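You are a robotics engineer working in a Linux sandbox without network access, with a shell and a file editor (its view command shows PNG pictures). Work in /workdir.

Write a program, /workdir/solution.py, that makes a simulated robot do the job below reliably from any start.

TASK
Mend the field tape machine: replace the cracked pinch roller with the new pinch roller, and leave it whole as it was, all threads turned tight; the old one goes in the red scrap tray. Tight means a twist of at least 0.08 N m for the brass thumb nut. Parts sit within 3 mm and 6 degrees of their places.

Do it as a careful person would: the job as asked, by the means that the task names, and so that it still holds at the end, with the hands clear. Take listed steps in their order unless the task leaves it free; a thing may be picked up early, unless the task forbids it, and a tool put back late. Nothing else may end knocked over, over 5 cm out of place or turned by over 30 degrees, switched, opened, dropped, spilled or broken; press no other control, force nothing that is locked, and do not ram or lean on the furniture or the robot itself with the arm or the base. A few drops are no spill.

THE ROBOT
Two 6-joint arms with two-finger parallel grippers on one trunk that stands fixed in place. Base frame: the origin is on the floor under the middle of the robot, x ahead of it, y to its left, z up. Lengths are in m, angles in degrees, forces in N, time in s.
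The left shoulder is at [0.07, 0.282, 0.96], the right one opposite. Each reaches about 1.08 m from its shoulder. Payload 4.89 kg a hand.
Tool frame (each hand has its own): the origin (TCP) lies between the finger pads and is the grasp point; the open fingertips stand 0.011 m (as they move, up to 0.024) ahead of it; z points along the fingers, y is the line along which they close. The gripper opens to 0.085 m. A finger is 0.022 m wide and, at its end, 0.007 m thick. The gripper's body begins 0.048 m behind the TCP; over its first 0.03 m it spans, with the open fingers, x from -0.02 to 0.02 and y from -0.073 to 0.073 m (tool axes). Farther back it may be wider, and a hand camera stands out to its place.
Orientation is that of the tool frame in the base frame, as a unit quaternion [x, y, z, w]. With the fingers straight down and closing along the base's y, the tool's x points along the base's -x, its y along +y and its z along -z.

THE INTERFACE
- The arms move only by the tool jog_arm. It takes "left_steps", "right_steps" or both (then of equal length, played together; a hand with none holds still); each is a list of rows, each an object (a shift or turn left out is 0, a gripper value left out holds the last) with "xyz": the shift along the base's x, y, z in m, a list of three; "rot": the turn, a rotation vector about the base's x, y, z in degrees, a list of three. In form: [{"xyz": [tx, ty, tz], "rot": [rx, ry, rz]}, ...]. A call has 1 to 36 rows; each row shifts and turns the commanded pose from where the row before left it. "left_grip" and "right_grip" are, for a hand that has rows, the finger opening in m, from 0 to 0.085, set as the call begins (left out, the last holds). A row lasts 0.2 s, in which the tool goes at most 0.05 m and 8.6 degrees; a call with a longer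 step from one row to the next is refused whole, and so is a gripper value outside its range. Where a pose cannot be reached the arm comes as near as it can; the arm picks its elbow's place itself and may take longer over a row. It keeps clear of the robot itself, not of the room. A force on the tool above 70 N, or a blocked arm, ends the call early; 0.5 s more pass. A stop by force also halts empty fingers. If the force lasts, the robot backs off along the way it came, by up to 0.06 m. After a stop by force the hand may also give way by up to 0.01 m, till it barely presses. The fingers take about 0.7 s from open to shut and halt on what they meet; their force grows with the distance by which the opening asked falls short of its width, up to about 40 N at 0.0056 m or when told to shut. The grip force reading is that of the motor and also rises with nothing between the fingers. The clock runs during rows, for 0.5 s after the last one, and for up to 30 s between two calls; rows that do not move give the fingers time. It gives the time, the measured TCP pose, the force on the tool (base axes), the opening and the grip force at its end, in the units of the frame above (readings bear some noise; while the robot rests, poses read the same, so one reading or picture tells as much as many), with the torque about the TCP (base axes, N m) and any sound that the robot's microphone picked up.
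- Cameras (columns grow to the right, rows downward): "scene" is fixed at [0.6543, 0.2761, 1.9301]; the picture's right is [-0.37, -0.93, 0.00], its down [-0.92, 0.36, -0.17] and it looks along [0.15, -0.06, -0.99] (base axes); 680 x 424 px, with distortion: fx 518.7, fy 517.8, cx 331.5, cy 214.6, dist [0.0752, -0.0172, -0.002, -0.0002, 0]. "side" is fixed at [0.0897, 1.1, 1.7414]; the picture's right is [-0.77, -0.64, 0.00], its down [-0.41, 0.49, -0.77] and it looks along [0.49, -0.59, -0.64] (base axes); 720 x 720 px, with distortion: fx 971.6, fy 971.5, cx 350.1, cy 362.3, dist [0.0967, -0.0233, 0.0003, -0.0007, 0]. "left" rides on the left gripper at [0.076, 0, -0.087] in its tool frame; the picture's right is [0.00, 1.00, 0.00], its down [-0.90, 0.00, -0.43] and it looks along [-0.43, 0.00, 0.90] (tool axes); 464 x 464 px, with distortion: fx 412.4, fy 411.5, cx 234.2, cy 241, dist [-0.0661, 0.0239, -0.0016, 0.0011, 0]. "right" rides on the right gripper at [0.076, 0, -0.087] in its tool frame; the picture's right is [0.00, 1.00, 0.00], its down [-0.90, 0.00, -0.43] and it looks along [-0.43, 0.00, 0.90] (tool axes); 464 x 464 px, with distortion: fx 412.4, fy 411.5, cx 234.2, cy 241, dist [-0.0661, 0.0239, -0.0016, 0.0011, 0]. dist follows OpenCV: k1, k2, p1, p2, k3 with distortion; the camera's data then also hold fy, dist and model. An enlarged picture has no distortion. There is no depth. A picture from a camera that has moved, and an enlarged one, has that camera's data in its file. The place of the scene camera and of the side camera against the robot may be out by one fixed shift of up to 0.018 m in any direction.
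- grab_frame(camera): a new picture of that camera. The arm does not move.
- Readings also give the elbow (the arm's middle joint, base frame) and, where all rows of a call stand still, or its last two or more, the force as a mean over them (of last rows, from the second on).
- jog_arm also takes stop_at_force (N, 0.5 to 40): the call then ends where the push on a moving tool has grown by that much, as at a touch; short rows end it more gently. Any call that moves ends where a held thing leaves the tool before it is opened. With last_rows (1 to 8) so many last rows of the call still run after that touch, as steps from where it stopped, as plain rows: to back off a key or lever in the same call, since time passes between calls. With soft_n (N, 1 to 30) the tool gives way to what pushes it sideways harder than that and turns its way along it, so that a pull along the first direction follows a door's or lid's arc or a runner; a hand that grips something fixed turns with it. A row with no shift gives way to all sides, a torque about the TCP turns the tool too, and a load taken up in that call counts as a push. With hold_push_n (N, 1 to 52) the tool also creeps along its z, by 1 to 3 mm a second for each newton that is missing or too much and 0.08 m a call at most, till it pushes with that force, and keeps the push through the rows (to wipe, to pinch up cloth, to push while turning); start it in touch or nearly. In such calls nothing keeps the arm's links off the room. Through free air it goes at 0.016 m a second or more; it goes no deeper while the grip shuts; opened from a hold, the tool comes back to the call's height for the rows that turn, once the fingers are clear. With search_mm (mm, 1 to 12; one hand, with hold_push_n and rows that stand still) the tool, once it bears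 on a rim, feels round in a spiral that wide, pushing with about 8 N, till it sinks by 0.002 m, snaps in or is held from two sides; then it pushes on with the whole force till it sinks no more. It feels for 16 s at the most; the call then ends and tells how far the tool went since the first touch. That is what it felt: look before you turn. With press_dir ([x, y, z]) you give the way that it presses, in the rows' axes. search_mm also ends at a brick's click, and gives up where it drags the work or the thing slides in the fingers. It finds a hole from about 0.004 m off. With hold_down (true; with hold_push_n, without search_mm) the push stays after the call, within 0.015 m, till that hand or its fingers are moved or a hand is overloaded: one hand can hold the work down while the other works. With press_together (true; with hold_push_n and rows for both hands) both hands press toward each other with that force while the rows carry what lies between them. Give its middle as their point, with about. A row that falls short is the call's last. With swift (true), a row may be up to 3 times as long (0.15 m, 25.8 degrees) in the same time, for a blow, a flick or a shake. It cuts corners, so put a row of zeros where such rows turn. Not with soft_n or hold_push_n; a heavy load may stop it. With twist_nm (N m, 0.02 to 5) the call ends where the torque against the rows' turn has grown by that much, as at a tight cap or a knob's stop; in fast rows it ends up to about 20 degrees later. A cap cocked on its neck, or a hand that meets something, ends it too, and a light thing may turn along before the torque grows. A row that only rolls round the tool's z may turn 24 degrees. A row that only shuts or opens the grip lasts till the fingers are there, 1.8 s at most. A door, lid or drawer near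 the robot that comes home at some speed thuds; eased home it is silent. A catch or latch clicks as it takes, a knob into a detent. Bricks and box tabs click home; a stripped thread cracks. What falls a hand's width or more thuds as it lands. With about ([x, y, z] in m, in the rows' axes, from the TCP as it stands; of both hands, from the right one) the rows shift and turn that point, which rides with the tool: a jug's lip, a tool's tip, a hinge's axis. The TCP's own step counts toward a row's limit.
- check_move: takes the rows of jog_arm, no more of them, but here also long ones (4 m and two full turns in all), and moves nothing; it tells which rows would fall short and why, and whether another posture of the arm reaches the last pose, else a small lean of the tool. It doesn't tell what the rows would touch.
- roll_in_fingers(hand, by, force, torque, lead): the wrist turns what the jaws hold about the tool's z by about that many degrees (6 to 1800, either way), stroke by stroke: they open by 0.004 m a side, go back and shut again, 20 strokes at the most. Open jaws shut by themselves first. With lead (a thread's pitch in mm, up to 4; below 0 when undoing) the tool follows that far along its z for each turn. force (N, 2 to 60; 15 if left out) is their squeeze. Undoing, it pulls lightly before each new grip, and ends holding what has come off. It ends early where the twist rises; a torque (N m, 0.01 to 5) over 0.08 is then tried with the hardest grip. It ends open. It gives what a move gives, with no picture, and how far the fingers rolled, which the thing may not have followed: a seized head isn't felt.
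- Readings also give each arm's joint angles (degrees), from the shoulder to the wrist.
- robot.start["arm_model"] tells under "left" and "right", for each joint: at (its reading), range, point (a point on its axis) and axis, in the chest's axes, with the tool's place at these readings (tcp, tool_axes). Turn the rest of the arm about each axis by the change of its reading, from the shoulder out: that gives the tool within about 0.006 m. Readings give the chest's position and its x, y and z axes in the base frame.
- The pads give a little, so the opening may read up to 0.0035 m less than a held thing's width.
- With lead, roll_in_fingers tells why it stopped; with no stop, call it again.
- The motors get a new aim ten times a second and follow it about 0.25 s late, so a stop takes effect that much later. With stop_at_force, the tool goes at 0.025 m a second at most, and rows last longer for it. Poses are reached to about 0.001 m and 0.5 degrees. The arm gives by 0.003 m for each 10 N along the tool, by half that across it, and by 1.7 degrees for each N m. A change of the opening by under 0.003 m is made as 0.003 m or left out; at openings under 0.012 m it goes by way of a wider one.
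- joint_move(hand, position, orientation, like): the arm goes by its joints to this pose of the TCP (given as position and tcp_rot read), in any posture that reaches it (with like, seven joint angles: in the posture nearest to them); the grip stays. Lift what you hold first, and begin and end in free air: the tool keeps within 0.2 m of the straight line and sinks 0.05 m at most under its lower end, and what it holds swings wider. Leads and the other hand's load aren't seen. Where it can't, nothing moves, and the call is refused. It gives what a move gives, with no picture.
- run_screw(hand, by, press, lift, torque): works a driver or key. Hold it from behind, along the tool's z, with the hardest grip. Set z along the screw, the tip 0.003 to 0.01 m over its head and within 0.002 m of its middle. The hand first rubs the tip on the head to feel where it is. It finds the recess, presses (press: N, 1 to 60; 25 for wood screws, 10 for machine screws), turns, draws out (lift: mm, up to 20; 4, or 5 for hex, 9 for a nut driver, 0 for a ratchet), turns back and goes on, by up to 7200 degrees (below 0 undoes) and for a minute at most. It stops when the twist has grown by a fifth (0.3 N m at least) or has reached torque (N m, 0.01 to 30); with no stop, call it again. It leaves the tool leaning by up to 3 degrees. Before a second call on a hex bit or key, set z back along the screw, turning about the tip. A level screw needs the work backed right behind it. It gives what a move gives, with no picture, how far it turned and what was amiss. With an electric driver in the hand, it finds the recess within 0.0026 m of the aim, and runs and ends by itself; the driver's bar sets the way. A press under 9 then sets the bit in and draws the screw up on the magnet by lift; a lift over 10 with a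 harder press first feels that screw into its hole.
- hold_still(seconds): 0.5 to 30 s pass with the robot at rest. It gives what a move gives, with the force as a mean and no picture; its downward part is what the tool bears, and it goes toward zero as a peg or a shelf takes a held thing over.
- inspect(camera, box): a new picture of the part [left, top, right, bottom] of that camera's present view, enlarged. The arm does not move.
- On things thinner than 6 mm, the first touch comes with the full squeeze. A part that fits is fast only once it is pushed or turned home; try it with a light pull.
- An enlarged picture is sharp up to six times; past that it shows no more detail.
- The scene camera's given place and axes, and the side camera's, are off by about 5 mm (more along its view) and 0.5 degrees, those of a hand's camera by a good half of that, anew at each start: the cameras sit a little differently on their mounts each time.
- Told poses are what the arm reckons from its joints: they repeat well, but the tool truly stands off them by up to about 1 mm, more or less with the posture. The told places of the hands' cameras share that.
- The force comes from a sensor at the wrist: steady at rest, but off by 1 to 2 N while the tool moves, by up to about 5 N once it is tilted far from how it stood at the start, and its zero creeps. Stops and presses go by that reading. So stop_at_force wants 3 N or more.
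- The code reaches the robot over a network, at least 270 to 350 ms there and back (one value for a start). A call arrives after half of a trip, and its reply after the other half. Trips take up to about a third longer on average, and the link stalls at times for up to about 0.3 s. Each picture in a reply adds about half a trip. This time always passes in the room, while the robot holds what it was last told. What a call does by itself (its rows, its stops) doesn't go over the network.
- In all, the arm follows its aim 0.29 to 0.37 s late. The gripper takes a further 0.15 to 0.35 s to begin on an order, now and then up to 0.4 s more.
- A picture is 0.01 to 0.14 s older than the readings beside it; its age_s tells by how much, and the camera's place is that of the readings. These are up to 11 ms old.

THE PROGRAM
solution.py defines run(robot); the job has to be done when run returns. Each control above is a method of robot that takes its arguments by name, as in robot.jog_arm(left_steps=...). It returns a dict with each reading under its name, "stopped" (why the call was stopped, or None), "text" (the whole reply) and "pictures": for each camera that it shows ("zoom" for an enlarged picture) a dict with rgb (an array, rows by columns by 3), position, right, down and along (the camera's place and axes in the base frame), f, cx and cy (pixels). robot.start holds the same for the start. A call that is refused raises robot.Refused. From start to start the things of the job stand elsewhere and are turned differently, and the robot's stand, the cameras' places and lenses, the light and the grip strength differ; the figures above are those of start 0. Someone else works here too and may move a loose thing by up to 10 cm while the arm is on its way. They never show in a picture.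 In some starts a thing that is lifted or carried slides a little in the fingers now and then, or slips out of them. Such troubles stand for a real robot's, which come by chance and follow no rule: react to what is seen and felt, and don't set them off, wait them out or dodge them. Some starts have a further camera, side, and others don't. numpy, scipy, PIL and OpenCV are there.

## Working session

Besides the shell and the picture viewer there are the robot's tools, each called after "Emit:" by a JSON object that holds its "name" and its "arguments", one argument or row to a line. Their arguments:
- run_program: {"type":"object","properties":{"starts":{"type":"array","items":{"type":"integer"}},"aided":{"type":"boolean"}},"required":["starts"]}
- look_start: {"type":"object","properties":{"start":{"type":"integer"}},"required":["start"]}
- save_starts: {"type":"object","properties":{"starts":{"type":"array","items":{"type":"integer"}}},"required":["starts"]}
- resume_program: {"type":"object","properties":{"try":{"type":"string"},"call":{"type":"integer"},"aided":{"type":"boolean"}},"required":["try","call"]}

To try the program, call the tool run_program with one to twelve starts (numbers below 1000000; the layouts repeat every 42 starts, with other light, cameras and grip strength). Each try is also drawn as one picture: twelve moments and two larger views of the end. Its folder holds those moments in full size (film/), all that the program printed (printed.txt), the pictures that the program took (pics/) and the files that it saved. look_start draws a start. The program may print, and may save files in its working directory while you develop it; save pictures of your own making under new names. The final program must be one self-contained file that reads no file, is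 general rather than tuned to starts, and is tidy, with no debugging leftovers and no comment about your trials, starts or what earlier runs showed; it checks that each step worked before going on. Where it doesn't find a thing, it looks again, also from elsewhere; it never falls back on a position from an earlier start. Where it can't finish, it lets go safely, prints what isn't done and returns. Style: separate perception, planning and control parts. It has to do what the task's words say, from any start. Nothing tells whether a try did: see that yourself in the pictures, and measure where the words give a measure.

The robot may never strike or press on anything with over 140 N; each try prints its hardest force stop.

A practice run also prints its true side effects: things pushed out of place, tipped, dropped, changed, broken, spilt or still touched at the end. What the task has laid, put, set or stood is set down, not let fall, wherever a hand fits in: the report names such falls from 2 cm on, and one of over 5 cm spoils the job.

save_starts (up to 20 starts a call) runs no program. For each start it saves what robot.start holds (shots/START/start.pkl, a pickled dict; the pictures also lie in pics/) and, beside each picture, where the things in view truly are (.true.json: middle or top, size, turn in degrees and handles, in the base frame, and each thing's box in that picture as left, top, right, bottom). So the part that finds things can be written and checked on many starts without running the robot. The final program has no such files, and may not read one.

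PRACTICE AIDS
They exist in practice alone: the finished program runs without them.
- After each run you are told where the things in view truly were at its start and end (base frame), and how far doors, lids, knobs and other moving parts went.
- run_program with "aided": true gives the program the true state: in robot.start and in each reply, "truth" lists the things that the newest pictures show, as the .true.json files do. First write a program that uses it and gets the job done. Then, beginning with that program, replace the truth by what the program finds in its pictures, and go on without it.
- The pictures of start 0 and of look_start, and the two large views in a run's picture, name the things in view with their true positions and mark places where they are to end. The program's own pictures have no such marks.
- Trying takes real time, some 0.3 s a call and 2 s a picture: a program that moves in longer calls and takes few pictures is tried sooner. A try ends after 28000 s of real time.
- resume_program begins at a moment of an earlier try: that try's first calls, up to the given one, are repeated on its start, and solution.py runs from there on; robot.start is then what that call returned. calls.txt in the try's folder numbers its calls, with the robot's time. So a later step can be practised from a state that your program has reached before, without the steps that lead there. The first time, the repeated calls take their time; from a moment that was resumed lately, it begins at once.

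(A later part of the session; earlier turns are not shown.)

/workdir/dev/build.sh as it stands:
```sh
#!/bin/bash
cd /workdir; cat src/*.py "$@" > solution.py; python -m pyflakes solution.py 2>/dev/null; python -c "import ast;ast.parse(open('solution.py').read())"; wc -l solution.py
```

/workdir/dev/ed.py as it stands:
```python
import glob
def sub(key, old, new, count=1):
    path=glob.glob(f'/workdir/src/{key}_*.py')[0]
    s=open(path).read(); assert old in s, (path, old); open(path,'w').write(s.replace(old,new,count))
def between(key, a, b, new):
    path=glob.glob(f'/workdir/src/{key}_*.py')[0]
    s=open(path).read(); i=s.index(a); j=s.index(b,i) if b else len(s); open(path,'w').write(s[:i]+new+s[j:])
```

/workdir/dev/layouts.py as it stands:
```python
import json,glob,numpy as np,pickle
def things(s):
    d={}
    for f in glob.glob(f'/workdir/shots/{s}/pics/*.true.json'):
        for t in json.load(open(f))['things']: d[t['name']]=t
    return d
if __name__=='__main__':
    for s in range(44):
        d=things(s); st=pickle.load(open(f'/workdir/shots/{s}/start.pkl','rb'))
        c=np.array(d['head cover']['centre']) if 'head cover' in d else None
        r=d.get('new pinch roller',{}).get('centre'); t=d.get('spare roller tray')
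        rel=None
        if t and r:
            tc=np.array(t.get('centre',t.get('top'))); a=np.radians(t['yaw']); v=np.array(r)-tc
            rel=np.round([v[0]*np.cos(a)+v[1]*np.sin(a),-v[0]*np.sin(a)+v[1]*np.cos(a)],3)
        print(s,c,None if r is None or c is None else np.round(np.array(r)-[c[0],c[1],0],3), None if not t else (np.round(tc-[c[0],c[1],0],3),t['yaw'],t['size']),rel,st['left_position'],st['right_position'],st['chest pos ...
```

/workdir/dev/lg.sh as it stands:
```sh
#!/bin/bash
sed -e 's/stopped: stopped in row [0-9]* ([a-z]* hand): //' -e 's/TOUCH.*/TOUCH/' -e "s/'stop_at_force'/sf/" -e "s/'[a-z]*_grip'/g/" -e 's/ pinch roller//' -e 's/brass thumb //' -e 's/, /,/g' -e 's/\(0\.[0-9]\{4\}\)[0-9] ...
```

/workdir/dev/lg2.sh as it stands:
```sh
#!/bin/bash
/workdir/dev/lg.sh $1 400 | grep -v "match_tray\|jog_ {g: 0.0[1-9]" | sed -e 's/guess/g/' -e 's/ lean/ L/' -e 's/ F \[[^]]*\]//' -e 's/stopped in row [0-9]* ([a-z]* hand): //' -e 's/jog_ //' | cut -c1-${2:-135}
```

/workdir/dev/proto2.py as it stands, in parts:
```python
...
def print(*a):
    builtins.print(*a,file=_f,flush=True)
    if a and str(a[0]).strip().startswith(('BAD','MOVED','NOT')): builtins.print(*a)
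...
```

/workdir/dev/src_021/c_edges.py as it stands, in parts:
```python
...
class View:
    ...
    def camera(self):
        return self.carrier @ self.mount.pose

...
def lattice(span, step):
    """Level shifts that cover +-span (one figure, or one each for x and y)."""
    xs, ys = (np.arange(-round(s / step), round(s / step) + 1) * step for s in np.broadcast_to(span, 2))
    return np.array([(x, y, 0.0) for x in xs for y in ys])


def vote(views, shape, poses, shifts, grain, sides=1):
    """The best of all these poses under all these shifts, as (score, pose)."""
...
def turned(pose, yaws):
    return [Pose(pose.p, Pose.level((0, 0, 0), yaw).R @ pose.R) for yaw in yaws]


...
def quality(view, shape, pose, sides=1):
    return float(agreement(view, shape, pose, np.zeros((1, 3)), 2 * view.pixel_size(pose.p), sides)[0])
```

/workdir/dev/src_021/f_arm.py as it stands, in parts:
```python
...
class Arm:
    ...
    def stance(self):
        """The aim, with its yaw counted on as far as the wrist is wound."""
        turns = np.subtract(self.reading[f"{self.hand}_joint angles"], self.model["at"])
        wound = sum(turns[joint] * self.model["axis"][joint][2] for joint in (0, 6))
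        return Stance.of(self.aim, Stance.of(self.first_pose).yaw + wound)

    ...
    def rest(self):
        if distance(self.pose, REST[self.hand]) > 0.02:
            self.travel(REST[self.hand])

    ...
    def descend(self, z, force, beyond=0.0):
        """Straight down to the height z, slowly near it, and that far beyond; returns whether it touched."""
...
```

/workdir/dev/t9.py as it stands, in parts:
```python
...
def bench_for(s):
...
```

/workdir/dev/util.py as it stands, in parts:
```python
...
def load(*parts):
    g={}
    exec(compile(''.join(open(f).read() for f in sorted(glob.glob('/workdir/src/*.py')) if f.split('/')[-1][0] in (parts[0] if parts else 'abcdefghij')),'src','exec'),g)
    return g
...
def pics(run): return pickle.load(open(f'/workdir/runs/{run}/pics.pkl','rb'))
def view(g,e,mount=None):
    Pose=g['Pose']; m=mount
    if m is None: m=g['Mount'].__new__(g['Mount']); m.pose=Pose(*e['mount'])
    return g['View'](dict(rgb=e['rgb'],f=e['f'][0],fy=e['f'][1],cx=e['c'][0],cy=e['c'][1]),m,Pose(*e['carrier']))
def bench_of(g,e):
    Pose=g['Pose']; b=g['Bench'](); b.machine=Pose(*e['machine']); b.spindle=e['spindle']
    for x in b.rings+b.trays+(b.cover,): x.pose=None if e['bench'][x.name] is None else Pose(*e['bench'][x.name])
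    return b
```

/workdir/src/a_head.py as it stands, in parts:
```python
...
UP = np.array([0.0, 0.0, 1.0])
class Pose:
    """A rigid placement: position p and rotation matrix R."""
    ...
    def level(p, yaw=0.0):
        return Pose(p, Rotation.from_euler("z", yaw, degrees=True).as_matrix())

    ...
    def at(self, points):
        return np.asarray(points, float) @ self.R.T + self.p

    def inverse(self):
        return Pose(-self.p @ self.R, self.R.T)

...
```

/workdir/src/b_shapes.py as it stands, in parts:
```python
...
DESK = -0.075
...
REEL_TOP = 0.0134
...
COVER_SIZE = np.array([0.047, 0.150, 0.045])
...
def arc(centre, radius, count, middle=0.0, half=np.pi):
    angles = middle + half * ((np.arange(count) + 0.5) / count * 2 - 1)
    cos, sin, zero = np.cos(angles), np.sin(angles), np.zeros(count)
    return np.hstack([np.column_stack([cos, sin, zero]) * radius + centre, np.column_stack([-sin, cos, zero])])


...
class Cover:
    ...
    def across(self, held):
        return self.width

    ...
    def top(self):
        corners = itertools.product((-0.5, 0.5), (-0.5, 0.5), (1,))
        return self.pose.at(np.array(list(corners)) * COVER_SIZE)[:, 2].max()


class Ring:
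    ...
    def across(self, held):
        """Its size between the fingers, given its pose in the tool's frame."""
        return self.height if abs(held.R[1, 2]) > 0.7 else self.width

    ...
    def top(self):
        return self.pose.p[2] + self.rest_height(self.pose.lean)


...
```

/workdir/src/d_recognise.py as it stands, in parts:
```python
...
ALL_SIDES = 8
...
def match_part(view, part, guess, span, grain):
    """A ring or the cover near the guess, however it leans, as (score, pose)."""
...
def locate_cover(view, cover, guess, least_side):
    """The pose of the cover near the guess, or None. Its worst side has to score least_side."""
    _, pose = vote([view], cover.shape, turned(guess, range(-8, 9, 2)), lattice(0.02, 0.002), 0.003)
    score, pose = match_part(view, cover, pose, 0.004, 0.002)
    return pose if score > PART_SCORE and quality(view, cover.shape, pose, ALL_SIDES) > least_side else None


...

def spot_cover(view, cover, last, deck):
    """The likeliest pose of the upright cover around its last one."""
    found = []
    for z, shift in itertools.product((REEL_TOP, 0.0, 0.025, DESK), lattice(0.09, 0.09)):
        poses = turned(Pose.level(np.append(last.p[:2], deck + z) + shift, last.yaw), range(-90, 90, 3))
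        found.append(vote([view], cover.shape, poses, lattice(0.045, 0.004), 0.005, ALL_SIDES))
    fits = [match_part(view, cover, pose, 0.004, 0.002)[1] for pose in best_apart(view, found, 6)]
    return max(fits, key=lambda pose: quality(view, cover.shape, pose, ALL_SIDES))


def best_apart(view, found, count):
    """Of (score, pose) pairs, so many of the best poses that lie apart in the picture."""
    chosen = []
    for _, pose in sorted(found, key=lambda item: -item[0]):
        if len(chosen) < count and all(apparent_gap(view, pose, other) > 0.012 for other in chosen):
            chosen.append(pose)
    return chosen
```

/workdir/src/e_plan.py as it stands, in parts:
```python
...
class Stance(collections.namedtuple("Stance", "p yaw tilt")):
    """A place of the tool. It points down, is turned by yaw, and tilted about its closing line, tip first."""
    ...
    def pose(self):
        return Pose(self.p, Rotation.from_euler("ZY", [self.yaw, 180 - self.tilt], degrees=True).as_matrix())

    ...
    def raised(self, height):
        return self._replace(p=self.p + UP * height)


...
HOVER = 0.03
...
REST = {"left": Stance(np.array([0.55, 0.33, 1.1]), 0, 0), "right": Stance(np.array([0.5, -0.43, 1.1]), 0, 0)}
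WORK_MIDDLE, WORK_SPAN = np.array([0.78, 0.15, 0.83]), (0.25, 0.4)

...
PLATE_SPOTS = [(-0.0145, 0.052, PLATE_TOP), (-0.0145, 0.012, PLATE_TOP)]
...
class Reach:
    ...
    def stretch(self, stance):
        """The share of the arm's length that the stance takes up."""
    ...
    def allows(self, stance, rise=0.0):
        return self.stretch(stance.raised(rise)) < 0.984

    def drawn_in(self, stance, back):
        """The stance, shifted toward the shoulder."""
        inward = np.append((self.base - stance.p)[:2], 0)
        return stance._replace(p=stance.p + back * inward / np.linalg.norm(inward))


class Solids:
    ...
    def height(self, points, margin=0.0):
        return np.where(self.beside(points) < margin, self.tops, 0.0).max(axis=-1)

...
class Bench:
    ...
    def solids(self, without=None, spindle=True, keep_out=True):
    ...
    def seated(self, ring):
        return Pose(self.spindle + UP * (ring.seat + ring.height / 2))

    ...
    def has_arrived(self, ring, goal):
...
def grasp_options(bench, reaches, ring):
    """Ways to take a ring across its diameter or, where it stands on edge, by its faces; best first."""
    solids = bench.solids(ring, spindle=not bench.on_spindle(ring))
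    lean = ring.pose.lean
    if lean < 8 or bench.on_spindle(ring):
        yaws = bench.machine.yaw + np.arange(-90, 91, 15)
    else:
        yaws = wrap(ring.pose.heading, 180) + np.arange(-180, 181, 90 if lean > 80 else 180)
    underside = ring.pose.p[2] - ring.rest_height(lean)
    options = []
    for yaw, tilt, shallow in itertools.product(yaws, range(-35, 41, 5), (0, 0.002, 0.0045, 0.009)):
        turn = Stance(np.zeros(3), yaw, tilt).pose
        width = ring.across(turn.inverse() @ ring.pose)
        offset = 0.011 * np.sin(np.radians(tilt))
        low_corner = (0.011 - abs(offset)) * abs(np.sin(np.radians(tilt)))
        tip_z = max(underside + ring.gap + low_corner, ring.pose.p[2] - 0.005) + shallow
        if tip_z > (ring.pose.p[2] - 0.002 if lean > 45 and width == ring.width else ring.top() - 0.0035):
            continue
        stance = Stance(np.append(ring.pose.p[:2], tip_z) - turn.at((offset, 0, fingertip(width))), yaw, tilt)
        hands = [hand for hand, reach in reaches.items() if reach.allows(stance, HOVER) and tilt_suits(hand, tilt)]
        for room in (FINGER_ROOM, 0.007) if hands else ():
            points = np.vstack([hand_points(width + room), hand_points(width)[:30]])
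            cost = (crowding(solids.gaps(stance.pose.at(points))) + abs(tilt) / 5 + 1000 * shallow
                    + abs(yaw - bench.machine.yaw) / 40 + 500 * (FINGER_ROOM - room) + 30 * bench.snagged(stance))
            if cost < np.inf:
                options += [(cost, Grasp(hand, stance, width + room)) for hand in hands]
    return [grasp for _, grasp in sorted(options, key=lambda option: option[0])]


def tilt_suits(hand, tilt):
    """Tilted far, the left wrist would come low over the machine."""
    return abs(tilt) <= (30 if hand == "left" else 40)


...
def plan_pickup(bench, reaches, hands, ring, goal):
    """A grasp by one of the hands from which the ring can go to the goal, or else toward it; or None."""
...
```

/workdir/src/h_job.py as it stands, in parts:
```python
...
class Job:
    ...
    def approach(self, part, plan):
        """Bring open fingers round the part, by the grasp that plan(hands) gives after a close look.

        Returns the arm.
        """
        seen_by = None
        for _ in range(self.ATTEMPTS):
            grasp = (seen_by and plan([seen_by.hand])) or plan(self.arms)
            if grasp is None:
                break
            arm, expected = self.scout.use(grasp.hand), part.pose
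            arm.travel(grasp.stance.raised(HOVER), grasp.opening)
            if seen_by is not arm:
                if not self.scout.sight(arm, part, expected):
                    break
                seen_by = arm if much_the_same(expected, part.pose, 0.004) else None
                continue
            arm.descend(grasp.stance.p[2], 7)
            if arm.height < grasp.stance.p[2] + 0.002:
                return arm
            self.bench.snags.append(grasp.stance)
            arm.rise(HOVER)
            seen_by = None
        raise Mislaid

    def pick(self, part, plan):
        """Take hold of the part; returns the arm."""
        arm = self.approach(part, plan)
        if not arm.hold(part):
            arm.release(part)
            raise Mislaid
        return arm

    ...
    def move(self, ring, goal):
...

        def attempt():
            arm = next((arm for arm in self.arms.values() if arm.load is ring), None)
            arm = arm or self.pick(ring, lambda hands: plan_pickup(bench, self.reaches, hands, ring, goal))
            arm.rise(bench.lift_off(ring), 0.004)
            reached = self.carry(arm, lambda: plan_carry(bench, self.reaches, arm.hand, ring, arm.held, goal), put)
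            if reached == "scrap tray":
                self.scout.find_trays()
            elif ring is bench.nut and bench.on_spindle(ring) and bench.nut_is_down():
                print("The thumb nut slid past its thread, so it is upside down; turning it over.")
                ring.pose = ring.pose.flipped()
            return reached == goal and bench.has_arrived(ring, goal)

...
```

```bash
cd /workdir; for s in 3 19 28 29 31 32; do echo "=== $s"; dev/lg2.sh 023_start$s 150 | grep -A14 "DROP head" | grep "DROP\|sight\|g: 0.0}\|search\|TOUCH" | head -9; done; dev/lg2.sh 023_start29 150 | sed -n '/== take the cover/,/== find the spin/p' | tail -32
```

```text
=== 3
  99.9 DROP head cover at [13.9,12.2,97.6]
 113.0 sight #13 l head cover  q 0.98/0.98 OK g [16.9,8.5,15.3] shift [0.5,0.4,-0.5] L 9.5 err [0.5,0.6,-0.6] tilt 10
 126.3 sight #14 l head cover  q 0.99/0.97 OK g [17.4,8.9,14.8] shift [0.9,0.7,-0.2] L 9.8 err [1.1,0.9,-0.8] tilt 10
 135.2   l {g: 0.0} [0.833,0.2584,0.8926] op 0.0493
 140.4 sight #15 l head cover held q 0.96/0.90 OK g [20.4,9.5,56.0] shift [0.3,0.3,0.2] L 9.8 err [0.5,1.1,-0.2] tilt 10
 145.0 sight #16 l head cover held q 0.94/0.90 OK g [96.0,80.7,48.9] shift [0.1,0.1,-0.1] L 7.9 err [0.2,0.2,-0.6] tilt 8
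 151.1   l {sf: 4} [0.9062,0.3323,0.8949] op 0.0493 TOUCH
 154.9 sight #17 l head cover  q 0.96/0.93 OK g [96.3,81.2,16.7] shift [-1.0,2.1,-2.4] L 6.1 err [0.5,2.4,0.0] tilt 0
 159.1 sight #18 l head cover  q 0.98/0.91 OK g [95.3,83.3,14.3] shift [0.7,-2.3,-0.6] L 3.0 err [1.1,1.3,-0.5] tilt 0
=== 19
1749.4 DROP head cover at [95.8,74.8,66.1]
1760.8 sight #176 l head cover  q 0.99/0.99 OK g [96.3,74.3,12.8] shift [0.1,0.1,-0.1] L 0.5 err [1.5,-0.3,-0.5] tilt 0
1773.4 sight #177 l head cover  q 0.99/0.98 OK g [96.4,74.4,12.7] shift [-0.6,-0.0,0.6] L 0.5 err [1.0,-0.3,0.1] tilt 0
1782.3   l {g: 0.0} [0.9562,0.38,0.8913] op 0.0468
1787.4 sight #178 l head cover held q 0.97/0.88 OK g [96.2,74.2,46.9] shift [-0.4,0.1,0.4] L 0.2 err [0.1,-0.3,1.1] tilt 0
1792.8 sight #179 l head cover held q 0.87/0.75 OK g [-1.6,-0.2,48.6] shift [0.0,-0.1,-0.0] L 0.2 err [-0.1,-0.4,0.3] tilt 0
1800.4   l {sf: 5} [0.8609,0.3049,0.879] op 0.0468 TOUCH
1804.7 sight #180 l head cover  q 0.96/0.93 OK g [-0.4,0.3,1.4] shift [-0.4,0.9,-0.2] L 0.4 err [0.7,1.2,-0.0] tilt 0
1812.1   l {g: 0.0} [0.86,0.3048,0.9105] op 0.0
=== 28
  94.4 DROP head cover at [-0.1,0.0,48.6]
 110.5 sight #12 l head cover  q 0.91/0.83 OK g [-11.1,-4.7,14.3] shift [-0.7,0.4,0.5] L 6.1 err [-9.3,-5.0,13.6] tilt 0
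 124.7 sight #13 l head cover  q 0.88/0.54 OK g [-11.8,-4.3,14.7] shift [0.4,2.9,-8.7] L 14.3 err [-5.8,-2.0,4.3] tilt 0
 127.6 sight #14 l head cover  q 0.96/0.92 OK g [-11.4,-1.4,6.0] shift [10.4,2.0,-6.2] L 0.8 err [-0.7,-0.2,-1.2] tilt 0
 132.0 sight #15 l head cover  q 0.96/0.91 OK g [-1.0,0.6,-0.2] shift [0.4,0.0,0.1] L 0.5 err [-0.4,-0.1,-1.1] tilt 0
 140.8   l {g: 0.0} [0.8108,0.2046,0.878] op 0.0468
 146.2 sight #16 l head cover held q 0.90/0.71 OK g [-0.7,0.7,46.0] shift [0.2,0.2,0.3] L 0.4 err [-0.5,0.1,-0.7] tilt 0
 151.4 sight #17 l head cover held q 0.96/0.95 OK g [95.2,75.1,49.3] shift [-0.1,-0.1,0.0] L 0.2 err [0.2,-0.7,-0.7] tilt 0
 158.3   l {sf: 4} [0.9056,0.2791,0.8913] op 0.0468 TOUCH
=== 29
 101.3 DROP head cover at [6.5,6.2,95.7]
 114.7 sight #13 l head cover  q 0.74/0.52 MISSED g [149.1,-13.0,18.5] truly [-0.5,5.0,25.1] 2
 130.8 sight #15 r head cover  q 0.42/0.07 MISSED g [25.3,-116.9,-79.4] truly [-0.5,5.0,25.1] 2
 148.3 sight #17 l head cover  q 0.72/0.52 MISSED g [142.7,-48.0,20.9] truly [-0.5,5.0,25.1] 2
 159.7 sight #19 l head cover  q 0.93/0.77 OK g [-17.1,9.9,22.6] shift [-0.9,0.2,0.9] L 9.5 err [-13.8,5.6,20.6] tilt 2
 174.1 sight #20 l head cover  q 0.79/-0.01 MISSED g [-18.0,10.1,23.5] truly [-0.5,5.0,25.1] 2
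 183.5 sight #22 l head cover  q 0.95/0.94 OK g [-10.2,1.9,13.6] shift [-0.5,0.1,0.3] L 4.9 err [-8.2,-3.0,11.2] tilt 2
 198.1 sight #23 l head cover  q 0.85/0.24 MISSED g [-10.6,2.0,13.9] truly [-0.5,5.0,25.1] 2
 207.4 sight #25 l head cover  q 0.99/0.97 OK g [1.0,5.5,1.8] shift [-0.1,-0.1,0.1] L 1.1 err [1.0,0.3,-0.7] tilt 2
=== 31
  95.4 DROP head cover at [-0.8,0.1,74.4]
 107.8 sight #12 l head cover  q 0.93/0.91 OK g [-10.4,-4.1,15.3] shift [-0.8,0.2,0.7] L 5.8 err [-9.2,-3.6,13.6] tilt 0
 121.8 sight #13 l head cover  q 0.85/0.41 OK g [-11.2,-3.9,15.9] shift [-0.5,-5.3,-8.3] L 15.6 err [-5.8,-8.6,4.6] tilt 0
 124.6 sight #14 l head cover  q 0.92/0.69 OK g [-11.8,-9.2,7.7] shift [4.7,8.9,-5.1] L 9.6 err [-3.4,0.4,0.0] tilt 0
 127.3 sight #15 l head cover  q 0.93/0.78 OK g [-7.0,-0.3,2.6] shift [1.6,0.3,-0.7] L 7.2 err [-2.8,0.6,-0.5] tilt 0
 136.0   l {g: 0.0} [0.7615,0.1553,0.8798] op 0.0473
 141.5 sight #16 l head cover held q 0.84/0.71 OK g [-4.1,0.0,49.8] shift [3.8,0.4,-0.1] L 2.4 err [-1.6,1.0,-0.6] tilt 0
 146.5 sight #17 l head cover held q 0.95/0.74 OK g [96.1,76.2,49.8] shift [-0.0,-1.7,0.0] L 0.2 err [0.3,0.8,-0.4] tilt 0
 149.2 sight #18 l head cover held q 0.95/0.77 OK g [96.1,74.5,49.8] shift [-0.0,-0.3,0.0] L 0.4 err [0.3,0.6,-0.4] tilt 0
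=== 32
  94.5 DROP head cover at [-0.9,0.1,57.6]
 108.8 sight #12 l head cover  q 0.93/0.84 OK g [-9.9,-4.9,15.4] shift [-0.3,0.9,0.1] L 4.4 err [-8.0,-3.9,14.1] tilt 0
 122.9 sight #13 l head cover  q 0.84/0.76 OK g [-10.2,-4.0,15.5] shift [1.3,4.8,-8.1] L 11.2 err [-4.1,0.1,5.6] tilt 0
 125.8 sight #14 l head cover  q 0.84/0.68 OK g [-9.0,0.8,7.4] shift [-0.8,-0.5,-1.8] L 12.3 err [-4.4,0.0,3.7] tilt 0
 134.8   l {g: 0.0} [0.7609,0.2544,0.8834] op 0.0468
 140.4 sight #15 l head cover held q 0.82/0.61 OK g [-9.3,0.3,52.3] shift [8.3,0.3,-3.9] L 0.7 err [-0.3,0.7,1.1] tilt 0
 145.5 sight #16 l head cover held q 0.98/0.96 OK g [94.2,75.8,49.9] shift [-0.2,-0.3,0.1] L 0.2 err [0.9,1.1,0.6] tilt 0
 152.3   l {sf: 4} [0.855,0.3293,0.8958] op 0.0468 TOUCH
 156.3 sight #17 l head cover  q 0.99/0.97 OK g [94.4,75.1,14.2] shift [-0.5,-0.1,0.2] L 0.2 err [0.7,0.5,1.0] tilt 0
  69.4 == take the cover off
  86.5 sight #9 l head cover  q 0.97/0.94 OK g [0.0,0.0,0.0] shift [-0.2,0.8,0.3] L 0.2 err [0.3,0.7,-0.3] tilt 0
  92.9   l {sf: 7} [0.8114,0.155,0.8777] op 0.0583
  95.2   l {g: 0.0} [0.8112,0.1549,0.8779] op 0.0467
  95.2 sight #10 l head cover held q 0.91/0.83 OK g [-0.2,0.8,0.3] shift [-0.2,-0.1,-0.1] L 0.2 err [0.2,0.6,-0.4] tilt 0
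  98.9   l {} [0.8112,0.155,0.8941] op 0.0467 heard: pop
 101.3 sight #11 l head cover held q 0.89/0.77 OK g [-0.3,1.1,46.5] shift [-0.1,0.0,-0.0] L 0.2 err [0.3,1.0,0.9] tilt 0
 101.3 DROP head cover at [6.5,6.2,95.7]
 114.7 sight #13 l head cover  q 0.74/0.52 MISSED g [149.1,-13.0,18.5] truly [-0.5,5.0,25.1] 2
 130.8 sight #15 r head cover  q 0.42/0.07 MISSED g [25.3,-116.9,-79.4] truly [-0.5,5.0,25.1] 2
 148.3 sight #17 l head cover  q 0.72/0.52 MISSED g [142.7,-48.0,20.9] truly [-0.5,5.0,25.1] 2
 159.7 sight #19 l head cover  q 0.93/0.77 OK g [-17.1,9.9,22.6] shift [-0.9,0.2,0.9] L 9.5 err [-13.8,5.6,20.6] tilt 2
 174.1 sight #20 l head cover  q 0.79/-0.01 MISSED g [-18.0,10.1,23.5] truly [-0.5,5.0,25.1] 2
 183.5 sight #22 l head cover  q 0.95/0.94 OK g [-10.2,1.9,13.6] shift [-0.5,0.1,0.3] L 4.9 err [-8.2,-3.0,11.2] tilt 2
 198.1 sight #23 l head cover  q 0.85/0.24 MISSED g [-10.6,2.0,13.9] truly [-0.5,5.0,25.1] 2
 207.4 sight #25 l head cover  q 0.99/0.97 OK g [1.0,5.5,1.8] shift [-0.1,-0.1,0.1] L 1.1 err [1.0,0.3,-0.7] tilt 2
 222.1 sight #26 l head cover  q 0.96/0.92 OK g [0.9,5.4,1.9] shift [-1.1,-0.1,0.3] L 1.3 err [0.2,0.8,-0.4] tilt 2
 228.6   l {sf: 7} [0.811,0.1617,0.8801] op 0.0581
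 230.9   l {g: 0.0} [0.8109,0.1617,0.8803] op 0.0467
 236.4 sight #27 l head cover held q 0.91/0.81 OK g [0.6,5.8,47.9] shift [-0.3,-0.1,0.3] L 1.4 err [-0.2,0.2,0.5] tilt 2
 241.8 sight #28 l head cover held q 0.98/0.96 OK g [95.8,74.7,49.1] shift [-0.0,0.1,0.0] L 0.4 err [1.0,0.2,0.4] tilt 0
 248.6   l {sf: 4} [0.9073,0.2303,0.8919] op 0.0467 TOUCH
 252.6 sight #29 l head cover  q 0.99/0.98 OK g [95.8,74.9,14.1] shift [0.2,0.0,-0.5] L 0.2 err [1.2,0.1,-0.1] tilt 0
 252.6 == find the spindle
```

```bash
cd /workdir; cat > dev/t22.py <<'EOF'
import sys; sys.path.insert(0,'/workdir/dev')
from t9 import *
from multiprocessing import Pool
S=int(sys.argv[1]); name=sys.argv[2]
def row(x):
    b,reaches=bench_for(S); ring=getattr(b,name); out=''
    b.old.pose=None; b.new.pose=b.seated(b.new); b.collar.pose=b.seated(b.collar); b.nut.pose=None
    if name!='nut': b.nut.pose=Pose(b.machine.at(PLATE_SPOTS[0])+UP*0.005); b.collar.pose=None
    if name=='new': b.collar.pose=Pose(b.machine.at(PLATE_SPOTS[1])+UP*0.004)
    for y in np.arange(0.14,-0.141,-0.007):
        ring.pose=None
        c=b.machine.at((x,y,0)); sol=b.solids(ring,keep_out=False)
        disc=np.vstack([arc(c,r*ring.radius,16)[:,:3] for r in (0.01,0.5,0.97)]); h=sol.height(disc)
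        if h[0]<h.max()-0.0005 or h.max()>0.86 or h[0]<0.8: out+=' '; continue
        ring.pose=Pose((*c[:2],h.max()+ring.height/2))
        g=plan_pickup(b,reaches,reaches,ring,'spindle')
        out+='#' if g is None else '.' if g.hand=='left' else 'r'
    return '%6.1f %s'%(x*1000,out)
with Pool(2) as p:
    for l in p.imap(row,list(np.arange(-0.026,0.05,0.0045))): print(l,flush=True)
EOF
time python dev/t22.py 28 nut; python - <<'EOF'
import sys; sys.path.insert(0,'/workdir/dev')
from t9 import *
from util import view as vw
P=pics('023_start19'); b=bench_of(G,P[56]); _,reaches=bench_for(19)
b.nut.pose=b.nut.pose
for g in grasp_options(b,reaches,b.nut)[:12]: print(g.hand,g.stance.p.round(4),round(g.stance.yaw),g.stance.tilt,round(reaches[g.hand].stretch(g.stance),3),round(reaches[g.hand].stretch(g.stance.raised(HOVER)),3))
EOF
```

```text
 -26.0 ..r......                       .........
 -21.5 .##......                       .........
 -17.0 .###..... .............     ... .........
 -12.5 .#   .... .............         ....   ..
  -8.0 .#    r#. ..######.....         ...    ..
  -3.5 .  .  ##.           ...      .  ...  .  .
   1.0 . ... ###           ...      .  ... ... .
   5.5 . ... ###  ........ ...         ... ... .
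  10.0 .  .. ###  #....... ...       . .rr ..  .
  14.5 .             ..... ....   ###. .rr     .
  19.0 .#                  ....   .#    #r.   ..
  23.5 .####                              #.rr..
  28.0 .####                         ...   #rr..
  32.5 .###            ###....##  ........  #r..
  37.0 ###           #  ##....#  ..........  r..
  41.5 ##  .         #.  .....  ............  ..
  46.0 ## ..         #.  r...#  ............. #.
left [0.863  0.0824 0.7902] 0 0 0.935 0.94
left [0.863  0.0824 0.7922] 0 0 0.936 0.94
left [0.863  0.0824 0.7902] 0 0 0.935 0.94
left [0.863  0.0824 0.79  ] 90 0 0.935 0.94
left [0.863  0.0824 0.79  ] -90 0 0.935 0.94
left [0.8642 0.0824 0.7922] 0 -5 0.962 0.967
left [0.8618 0.0825 0.7922] 0 5 0.91 0.914
left [0.8642 0.0824 0.7902] 0 -5 0.962 0.967
left [0.8618 0.0825 0.7902] 0 5 0.909 0.913
left [0.863  0.0824 0.7922] 0 0 0.936 0.94
left [0.863  0.0836 0.79  ] 90 -5 0.925 0.929
left [0.863  0.0813 0.79  ] 90 5 0.946 0.951
real	0m47.595s
user	1m24.203s
sys	0m0.256s
```

```bash
cd /workdir; cat > /tmp/e.py <<'EOF'
import sys; sys.path.insert(0,'/workdir/dev')
from ed import *
sub('e','''    for yaw, tilt, shallow in itertools.product(yaws, range(-35, 41, 5), (0, 0.002, 0.0045, 0.009)):
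        turn = Stance(np.zeros(3), yaw, tilt).pose
        width = ring.across(turn.inverse() @ ring.pose)
        offset = 0.011 * np.sin(np.radians(tilt))
        low_corner = (0.011 - abs(offset)) * abs(np.sin(np.radians(tilt)))
''','''    for yaw, tilt, shallow, aside in itertools.product(yaws, range(-35, 41, 5), (0, 0.002, 0.0045, 0.009),
                                                       (0, 0.007, -0.007)):
        turn, sine = Stance(np.zeros(3), yaw, tilt).pose, np.sin(np.radians(tilt))
        width = ring.across(turn.inverse() @ ring.pose)
        offset = 0.011 * sine + aside  # of the ring from the middle of the pads
        low_corner = 0.011 * abs(sine) - offset * sine
''')
sub('e','''        if tip_z > (ring.pose.p[2] - 0.002 if lean > 45 and width == ring.width else ring.top() - 0.0035):
            continue''','''        tip_limit = ring.pose.p[2] - 0.002 if lean > 45 and width == ring.width else ring.top() - 0.0035
        if tip_z > tip_limit or abs(offset) > 0.0075:
            continue''')
sub('e','''+ abs(tilt) / 5 + 1000 * shallow
''','''+ abs(tilt) / 5 + 1000 * (shallow + abs(aside))
''')
sub('e','''        hands = [hand for hand, reach in reaches.items() if reach.allows(stance, HOVER) and tilt_suits(hand, tilt)]''',
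'''        hands = [hand for hand, reach in reaches.items()
                 if tilt_suits(hand, tilt) and reach.keeps_to_its_side(stance) and reach.allows(stance, HOVER)]''')
sub('e','''    def drawn_in(self, stance, back):''','''    def keeps_to_its_side(self, stance):
        """Whether it stays clear of the other arm, at rest."""
        return abs(stance.p[1] - self.base[1]) < 0.46 or stance.p[1] * self.base[1] > 0

    def drawn_in(self, stance, back):''')
sub('h','''            arm.descend(grasp.stance.p[2], 7)
            if arm.height < grasp.stance.p[2] + 0.002:''','''            if not arm.descend(grasp.stance.p[2], 7) or arm.height < grasp.stance.p[2] + 0.002:''')
EOF
python /tmp/e.py; python - <<'EOF'
import sys; sys.path.insert(0,'/workdir/dev')
from t9 import *
b,r=bench_for(0); print(r['left'].base,r['right'].base)
EOF
time python dev/t22.py 28 nut
```

```text
[0.0599 0.4199 0.9602] [ 0.0599 -0.4201  0.9602]
 -26.0 ..#......                       .........
 -21.5 .##......                       .........
 -17.0 .###..... .............     ... .........
 -12.5 .#   .... .............         ....   ..
  -8.0 .#    ... .............         ...    ..
  -3.5 .  .  #..           ...      .  ...  .  .
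   1.0 . ... ##.           ...      .  ... ... .
   5.5 . ... ###  ........ ...         ... ... .
  10.0 .  .. ###  ........ ...       . .## ..  .
  14.5 .             ..... ....   ###. .##     .
  19.0 .#                  ....   .#    ##.   ..
  23.5 .####                              ..##..
  28.0 .####                         ...   .##..
  32.5 .###            ###.....#  ........  ##..
  37.0 ###           .  ##....#  ..........  ...
  41.5 ##  .         ..  .....  ............  ..
  46.0 ## ..         ..  .....  ............. ..
real	1m5.742s
user	2m1.756s
sys	0m0.114s
```

```bash
cd /workdir; cat > /tmp/e.py <<'EOF'
import sys; sys.path.insert(0,'/workdir/dev')
from ed import *
between('e','    def keeps_to_its_side','    def drawn_in','')
sub('e','''        hands = [hand for hand, reach in reaches.items()
                 if tilt_suits(hand, tilt) and reach.keeps_to_its_side(stance) and reach.allows(stance, HOVER)]''',
'''        hands = [hand for hand, reach in reaches.items() if tilt_suits(hand, tilt) and reach.allows(stance, HOVER)
                 and (hand == "left" or stance.p[1] < RIGHT_HAND_LIMIT)]''')
sub('e','''WORK_MIDDLE, WORK_SPAN''','''RIGHT_HAND_LIMIT = 0.17  # farther to the left it would meet the left arm at rest
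WORK_MIDDLE, WORK_SPAN''')
between('d','def spot_cover','def best_apart','''def spot_cover(view, cover, last, deck):
    """The likeliest pose of the upright cover around its last one."""
    def best_fit(guesses):
        fits = [match_part(view, cover, guess, 0.004, 0.002)[1] for guess in guesses]
        return max(fits, key=lambda pose: quality(view, cover.shape, pose, ALL_SIDES))

    found = []
    for z, shift in itertools.product((REEL_TOP, 0.0, 0.025, DESK), lattice(0.09, 0.09)):
        poses = turned(Pose.level(np.append(last.p[:2], deck + z) + shift, last.yaw), range(-90, 90, 3))
        found.append(vote([view], cover.shape, poses, lattice(0.045, 0.004), 0.005, ALL_SIDES))
    pose = best_fit(best_apart(view, found, 6))
    top = pose.at(UP * COVER_SIZE[2])
    ray = (top - view.camera.p) / np.linalg.norm(top - view.camera.p)
    return best_fit([pose] + [Pose.level(top + ray * depth - UP * COVER_SIZE[2], pose.yaw)
                              for depth in np.linspace(-0.028, 0.028, 9)])


''')
EOF
python /tmp/e.py; cat dev/t17.py; cat > dev/t23.py <<'EOF'
import sys,time; sys.path.insert(0,'/workdir/dev')
from util import *
from multiprocessing import Pool
G=load('abcdefgh'); globals().update({k:v for k,v in G.items() if not k.startswith('__') and k!='view'})
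def job(run):
    P=pics(run); out=[]; last=None
    for i,e in enumerate(P):
        if e['bench']['head cover'] is not None: last=Pose(*e['bench']['head cover']); continue
        if 'part' in e or e['hand']!='left' or 'head cover' not in e['truth'] or i+1>=len(P) or P[i+1].get('part')!='head cover': continue
        b=bench_of(G,e); v=view(G,e); t=e['truth']['head cover']; t0=time.time()
        p=spot_cover(v,b.cover,last,b.machine.p[2]); q=locate_cover(view(G,P[i+1]),b.cover,p,0.6)
        f=lambda p: 'None' if p is None else '%s L%.0f q%.2f'%(np.round((p.at(UP*0.0225)-t['centre'])*1000,1),p.lean,quality(v,b.cover.shape,p,8))
        out.append('%s #%d tilt %d spot %s loc %s %.0fs'%(run,i,t['tilt'],f(p),f(q),time.time()-t0))
    return '\n'.join(out)
with Pool(2) as pool:
    for l in pool.imap(job,[p.split('/')[-2] for p in sorted(glob.glob('/workdir/runs/023*/pics.pkl')+glob.glob('/workdir/runs/018*/pics.pkl'))]):
        if l: print(l,flush=True)
EOF
time python dev/t23.py
```

```text
sys_path=__import__('sys').path.insert(0,'/workdir/dev')
from util import *
import time,sys,os
G=load("abcdefgh"); globals().update(G)
for run in sys.argv[1:]:
    P=pics(run); o=[]
    for i,e in enumerate(P):
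        if i+1>=len(P) or P[i+1].get('part')!='head cover' or e.get('part') or e['bench']['head cover'] is not None: continue
        v=view(G,e); b=bench_of(G,e); t=e['truth']['head cover']; t0=time.time()
        p=spot_cover(v,b.cover,Pose.level(np.array(t['centre'])+[.02,.03,0],t['yaw']+110),b.machine.p[2])
        print(run,i,np.round((p.at(UP*.0225)-t['centre'])*1000,1),'%.2f'%quality(v,b.cover.shape,p,8),'%.1fs'%(time.time()-t0))
018_start15 #58 tilt 7 spot [-2.  -0.   1.5] L9 q0.98 loc [-1.5 -0.2  0.7] L8 q0.98 7s
018_start16 #69 tilt 7 spot [-0.6 -0.2 -0.3] L7 q0.97 loc [-0.5 -0.3 -0.5] L7 q0.97 7s
018_start17 #78 tilt 0 spot [-0.1 -0.7  0.2] L0 q0.98 loc [-0.1 -0.6  0.3] L0 q0.98 7s
018_start19 #12 tilt 12 spot [1.2 0.1 0.6] L12 q0.97 loc [1.  0.2 0.7] L12 q0.98 7s
018_start19 #15 tilt 12 spot [0.7 0.1 0.4] L12 q0.98 loc [0.3 0.2 0.7] L12 q0.98 7s
018_start19 #18 tilt 12 spot [ 0.7 -0.5  0.1] L12 q0.98 loc [ 0.3 -0.4  0.4] L12 q0.98 7s
018_start19 #21 tilt 12 spot [0.6 0.4 0.3] L12 q0.98 loc [0.5 0.5 0.5] L12 q0.98 7s
018_start25 #72 tilt 0 spot [ 0.5 -0.4  0.1] L0 q0.99 loc [ 0.6 -0.4  0.1] L0 q0.99 7s
018_start3 #12 tilt 10 spot [-0.2  0.6  0.1] L9 q0.98 loc [ 0.1  0.6 -0.6] L10 q0.98 7s
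018_start3 #15 tilt 10 spot [ 0.8  0.1 -0.7] L10 q0.98 loc [ 0.7  0.1 -0.7] L10 q0.98 8s
018_start3 #18 tilt 10 spot [ 0.4  1.  -0.4] L9 q0.98 loc [ 0.5  1.  -0.6] L10 q0.98 7s
018_start3 #21 tilt 10 spot [ 0.3  0.6 -0.4] L9 q0.98 loc [ 0.3  0.6 -0.7] L10 q0.98 7s
018_start3 #24 tilt 10 spot [ 0.5  0.3 -1.1] L9 q0.98 loc [ 0.5  0.3 -1.1] L10 q0.98 7s
018_start3 #27 tilt 10 spot [ 0.8  0.3 -1.3] L9 q0.98 loc [ 0.4  0.4 -0.9] L10 q0.98 7s
018_start3 #30 tilt 10 spot [-0.1  0.4 -0.3] L9 q0.98 loc [ 0.1  0.4 -0.7] L10 q0.98 7s
018_start3 #33 tilt 10 spot [ 0.7  0.  -1. ] L9 q0.98 loc [ 0.3  0.1 -0.7] L10 q0.98 8s
023_start19 #175 tilt 0 spot [ 1.5 -0.3 -0.5] L0 q0.99 loc [ 1.6 -0.3 -0.5] L0 q0.99 8s
023_start28 #11 tilt 0 spot [ 0.6 -0.9 -1.5] L1 q0.92 loc [ 0.4 -0.9 -1.2] L1 q0.92 7s
023_start29 #12 tilt 2 spot [ 0.7  0.3 -0.7] L1 q0.97 loc [ 0.5  0.3 -0.6] L0 q0.97 7s
023_start29 #16 tilt 2 spot [138.9 -54.   20.9] L1 q0.51 loc None 8s
023_start29 #18 tilt 2 spot [ 0.9 -0.3 -1.9] L3 q0.98 loc [ 0.6 -0.1 -1.4] L2 q0.98 8s
023_start29 #21 tilt 2 spot [ 0.7  0.2 -0.8] L0 q0.96 loc [ 0.4  0.3 -0.6] L0 q0.96 8s
023_start29 #24 tilt 2 spot [ 1.5  0.3 -1.3] L2 q0.97 loc [ 1.1  0.3 -0.8] L1 q0.97 8s
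023_start3 #12 tilt 10 spot [ 0.5  0.6 -0.4] L9 q0.98 loc [ 0.6  0.6 -0.7] L10 q0.98 7s
023_start3 #91 tilt 7 spot [ 1.5  0.6 -1.1] L7 q0.98 loc [ 1.5  0.7 -1.3] L7 q0.98 8s
023_start31 #11 tilt 0 spot [ 0.4  0.7 -0.7] L1 q0.97 loc [ 0.5  0.8 -0.8] L1 q0.97 8s
023_start31 #92 tilt 10 spot [ 0.2  0.5 -0.9] L11 q0.99 loc [ 0.2  0.4 -0.8] L11 q0.99 7s
023_start32 #11 tilt 0 spot [ 1.5 -0.2  0.4] L3 q0.96 loc [ 1.3 -0.2  0.5] L2 q0.95 7s
real	1m45.970s
user	3m14.750s
sys	0m1.102s
```

```bash
cd /workdir; dev/lg2.sh 023_start29 150 | sed -n '/== fit the new/,/== fit the collar/p' | cut -c1-150; echo; dev/lg2.sh 023_start32 150 | sed -n '/== put the cracked/,/== fit the new/p' | grep -v "held q" | head -24; echo;  dev/lg2.sh 023_start31 150 | sed -n '/== flip/,/DROP flipped/p' | sed -n '12,32p'
```

```text
 613.5 == fit the new roller
 613.5 plan_pickup right yaw 0 tilt 10.0
 623.4 sight #51 r new  q 0.24/-9.00 MISSED g [122.0,-226.6,-62.0] truly [34.8,-254.1,-61.9] 0
 638.9 sight #54 r new  q 0.98/0.97 OK g [35.7,-253.6,-62.0] shift [0.9,0.2,0.0] L 0.0 err [1.8,0.7,-0.1] tilt 0
 638.9 plan_pickup left yaw 0 tilt 10.0
 655.5 sight #55 l new  q 0.96/-9.00 OK g [36.6,-253.4,-62.0] shift [-1.2,-1.3,0.0] L 0.0 err [0.6,-0.6,-0.1] tilt 0
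 662.2   l {sf: 7} [0.8446,-0.1005,0.789] op 0.0359
 663.7   l {g: 0.0} [0.8446,-0.1005,0.7891] op 0.0248
 665.7 sight #56 l new held q 0.88/-9.00 OK g [35.5,-254.6,-50.1] shift [-0.6,-0.9,0.9] L 0.2 err [0.1,-0.5,0.6] tilt 0
 665.7 plan_carry spindle yaw 0 tilt 10.6
 668.7   l {} [0.833,-0.0336,0.8541] op 0.0 the held thing left the tool; the commanded pose is now the measured one
 695.0 sight #59 l new  q 0.97/0.95 OK g [28.0,-211.5,-62.0] shift [-0.2,-0.2,0.0] L 0.0 err [-0.1,0.4,-0.1] tilt 0
 695.0 plan_pickup left yaw -90 tilt 5.0
 710.3 sight #60 l new  q 0.97/-9.00 OK g [27.8,-211.7,-62.0] shift [-0.4,-0.2,0.0] L 0.0 err [-0.6,0.2,-0.1] tilt 0
 717.0   l {sf: 7} [0.8382,-0.0555,0.7891] op 0.0359
 718.8   l {g: 0.0} [0.8379,-0.0557,0.7883] op 0.0243
 720.7 sight #61 l new held q 0.80/-9.00 OK g [27.6,-212.0,-49.5] shift [-1.5,0.1,0.7] L 0.5 err [0.2,0.1,1.1] tilt 0
 720.7 plan_carry spindle yaw 0 tilt 5.4
 726.2 sight #62 l new held q 0.87/-9.00 OK g [-4.4,-36.4,58.6] shift [0.0,-0.0,-0.0] L 0.3 err [0.3,-0.4,0.4] tilt 0
 732.4   l {sf: 5} [0.8059,0.1186,0.8909] op 0.0243
 736.0   l {sf: 5} [0.8061,0.119,0.8643] op 0.0243 TOUCH
 739.9 sight #63 l new  q 0.82/-9.00 OK g [-4.2,-36.0,14.7] shift [0.3,0.1,-0.2] L 0.3 err [-0.3,0.1,0.3] tilt 0
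 739.9 == fit the collar

 448.1 == put the cracked roller in the scrap tray
 448.1 plan_pickup left yaw -0 tilt 0.0
 453.2 sight #30 l cracked  q 0.85/-9.00 OK g [-3.1,-36.0,14.0] shift [-0.3,0.3,0.6] L 0.3 err [-0.0,0.4,0.8] tilt 0
 459.9   l {sf: 7} [0.759,0.2199,0.8643] op 0.036
 461.5   l {g: 0.0} [0.759,0.2198,0.8644] op 0.0248
 464.9 plan_carry spare tray yaw -0 tilt 0.5
 470.1 plan_carry spare tray yaw -0 tilt 0.6
 475.4   l {sf: 4} [0.7427,0.0126,0.7887] op 0.0248 TOUCH
 479.4 sight #33 l cracked  q 0.83/-9.00 OK g [-18.2,-242.5,-61.3] shift [0.3,0.1,-0.7] L 0.0 err [0.4,-0.2,0.2] tilt 0
 479.4 plan_pickup right yaw -0 tilt 0.0
 492.0 sight #34 r cracked  q 0.04/-9.00 MISSED g [-17.9,-242.4,-62.0]
 507.6 sight #37 r cracked  q 0.81/0.75 OK g [60.1,-268.9,-62.0] shift [-0.5,0.8,0.0] L 0.0 err [0.8,0.6,0.2] tilt 0
 518.4 sight #38 r cracked  q 0.78/-9.00 OK g [59.6,-268.1,-62.0] shift [-0.7,0.2,0.0] L 0.0 err [0.1,0.8,0.2] tilt 0
 525.2   r {sf: 7} [0.8203,-0.0133,0.7889] op 0.036
 526.8   r {g: 0.0} [0.8203,-0.0133,0.789] op 0.0244
 528.8 plan_carry scrap tray yaw -0 tilt 0.4
 538.9   r {sf: 4} [0.8159,-0.1577,0.7872] op 0.0244 TOUCH
 542.9 sight #41 r cracked  q 0.69/-9.00 OK g [55.3,-411.7,-64.4] shift [-0.0,-0.2,0.4] L 0.0 err [-0.2,0.9,0.2] tilt 0
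 548.5 == fit the new roller

 639.4   r {sf: 7} [0.7216,-0.07,0.7883] op 0.03
 640.9   r {g: 0.0} [0.7215,-0.0699,0.7884] op 0.0188
 642.8 plan_carry spare tray yaw -30 tilt -40.0
 646.6 sight #53 r nut held q 0.73/-9.00 OK g [-36.7,-224.7,-48.2] shift [0.5,1.0,-1.2] L 29.1 err [-0.0,-0.2,-2.1] tilt 150
 649.4 sight #54 r nut held q 0.72/-9.00 OK g [-37.1,-224.2,-49.4] shift [-0.0,0.0,-0.1] L 29.1 err [0.1,0.3,-1.3] tilt 150
 654.6   r {sf: 4} [0.7374,-0.0767,0.7864] op 0.0188 TOUCH
 658.4 sight #55 r nut  q 0.65/-9.00 OK g [-36.6,-225.1,-58.0] shift [6.6,-3.7,-6.0] L 0.0
 658.4 plan_pickup left yaw 0 tilt 0.0
 668.7 sight #56 l nut  q 0.75/-9.00 OK g [-30.0,-228.8,-64.0] shift [-0.5,0.1,0.0] L 0.0
 675.2   l {sf: 7} [0.7307,-0.0734,0.7871] op 0.0316
 676.7   l {g: 0.0} [0.7306,-0.0734,0.7872] op 0.0179
 678.6 sight #57 l nut held q 0.65/-9.00 OK g [-30.3,-228.6,-52.1] shift [-0.1,-0.4,0.6] L 0.3 err [-0.3,0.5,-0.2] tilt 180
 678.6 plan_carry plate yaw 0 tilt 0.2
 681.2   l {} [0.7326,-0.0316,0.8512] op 0.0 the held thing left the tool; the commanded pose is now the measured one
 708.5 sight #60 l nut  q 0.73/0.53 OK g [-29.9,-207.5,-64.0] shift [1.4,0.4,0.0] L 0.0
 708.5 plan_pickup left yaw -75 tilt -10.0
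 721.0 sight #61 l nut  q 0.75/-9.00 OK g [-28.5,-207.1,-64.0] shift [0.1,-0.5,0.0] L 0.0
 727.5   l {sf: 7} [0.7343,-0.0547,0.79] op 0.0297
 729.2   l {g: 0.0} [0.7343,-0.0547,0.7901] op 0.0188
 731.2 sight #62 l nut held q 0.60/-9.00 OK g [-28.5,-207.8,-52.3] shift [-0.2,0.6,0.4] L 0.3 err [-0.7,0.4,-0.6] tilt 180
 731.2 plan_carry plate yaw 0 tilt -10.0
```

```bash
cd /workdir; cat > /tmp/e.py <<'EOF'
import sys; sys.path.insert(0,'/workdir/dev')
from ed import *
sub('h','''        def attempt():
            arm = next((arm for arm in self.arms.values() if arm.load is ring), None)
            arm = arm or self.pick(ring, lambda hands: plan_pickup(bench, self.reaches, hands, ring, goal))
''','''        def pickup(hands):
            return plan_pickup(bench, self.reaches, hands, ring, goal)

        def attempt():
            arm = next((arm for arm in self.arms.values() if arm.load is ring), None)
            if arm is None and bench.has_arrived(ring, goal) and pickup(self.arms) is None:
                return True
            arm = arm or self.pick(ring, pickup)
''')
EOF
python /tmp/e.py; dev/build.sh dev/z_debug.py; awk 'length>120' src/*.py
cat > dev/sum.sh <<'EOF'
#!/bin/bash
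# events worth a look in the runs with this prefix
for r in /workdir/runs/$1_*; do echo "$(basename $r): $(grep -c 'roll {' $r/log.txt) rolls, $(grep -c 'search_mm' $r/log.txt) searches, $(grep -c MISSED $r/log.txt) missed, $(grep -c 'left the tool' $r/log.txt) slips, $(grep -c 'out of reach' $r/log.txt) reach, $(grep -c 'sf.: 7.*TOUCH\|force.: 7.*TOUCH' $r/log.txt) snags, $(grep -c 'plan_.* None' $r/log.txt) noplan, cal $(grep calibrate $r/log.txt | awk '{print $3}' | xargs) $(tail -1 $r/printed.txt)"; done
EOF
chmod +x dev/sum.sh
```

```text
1685 solution.py
```

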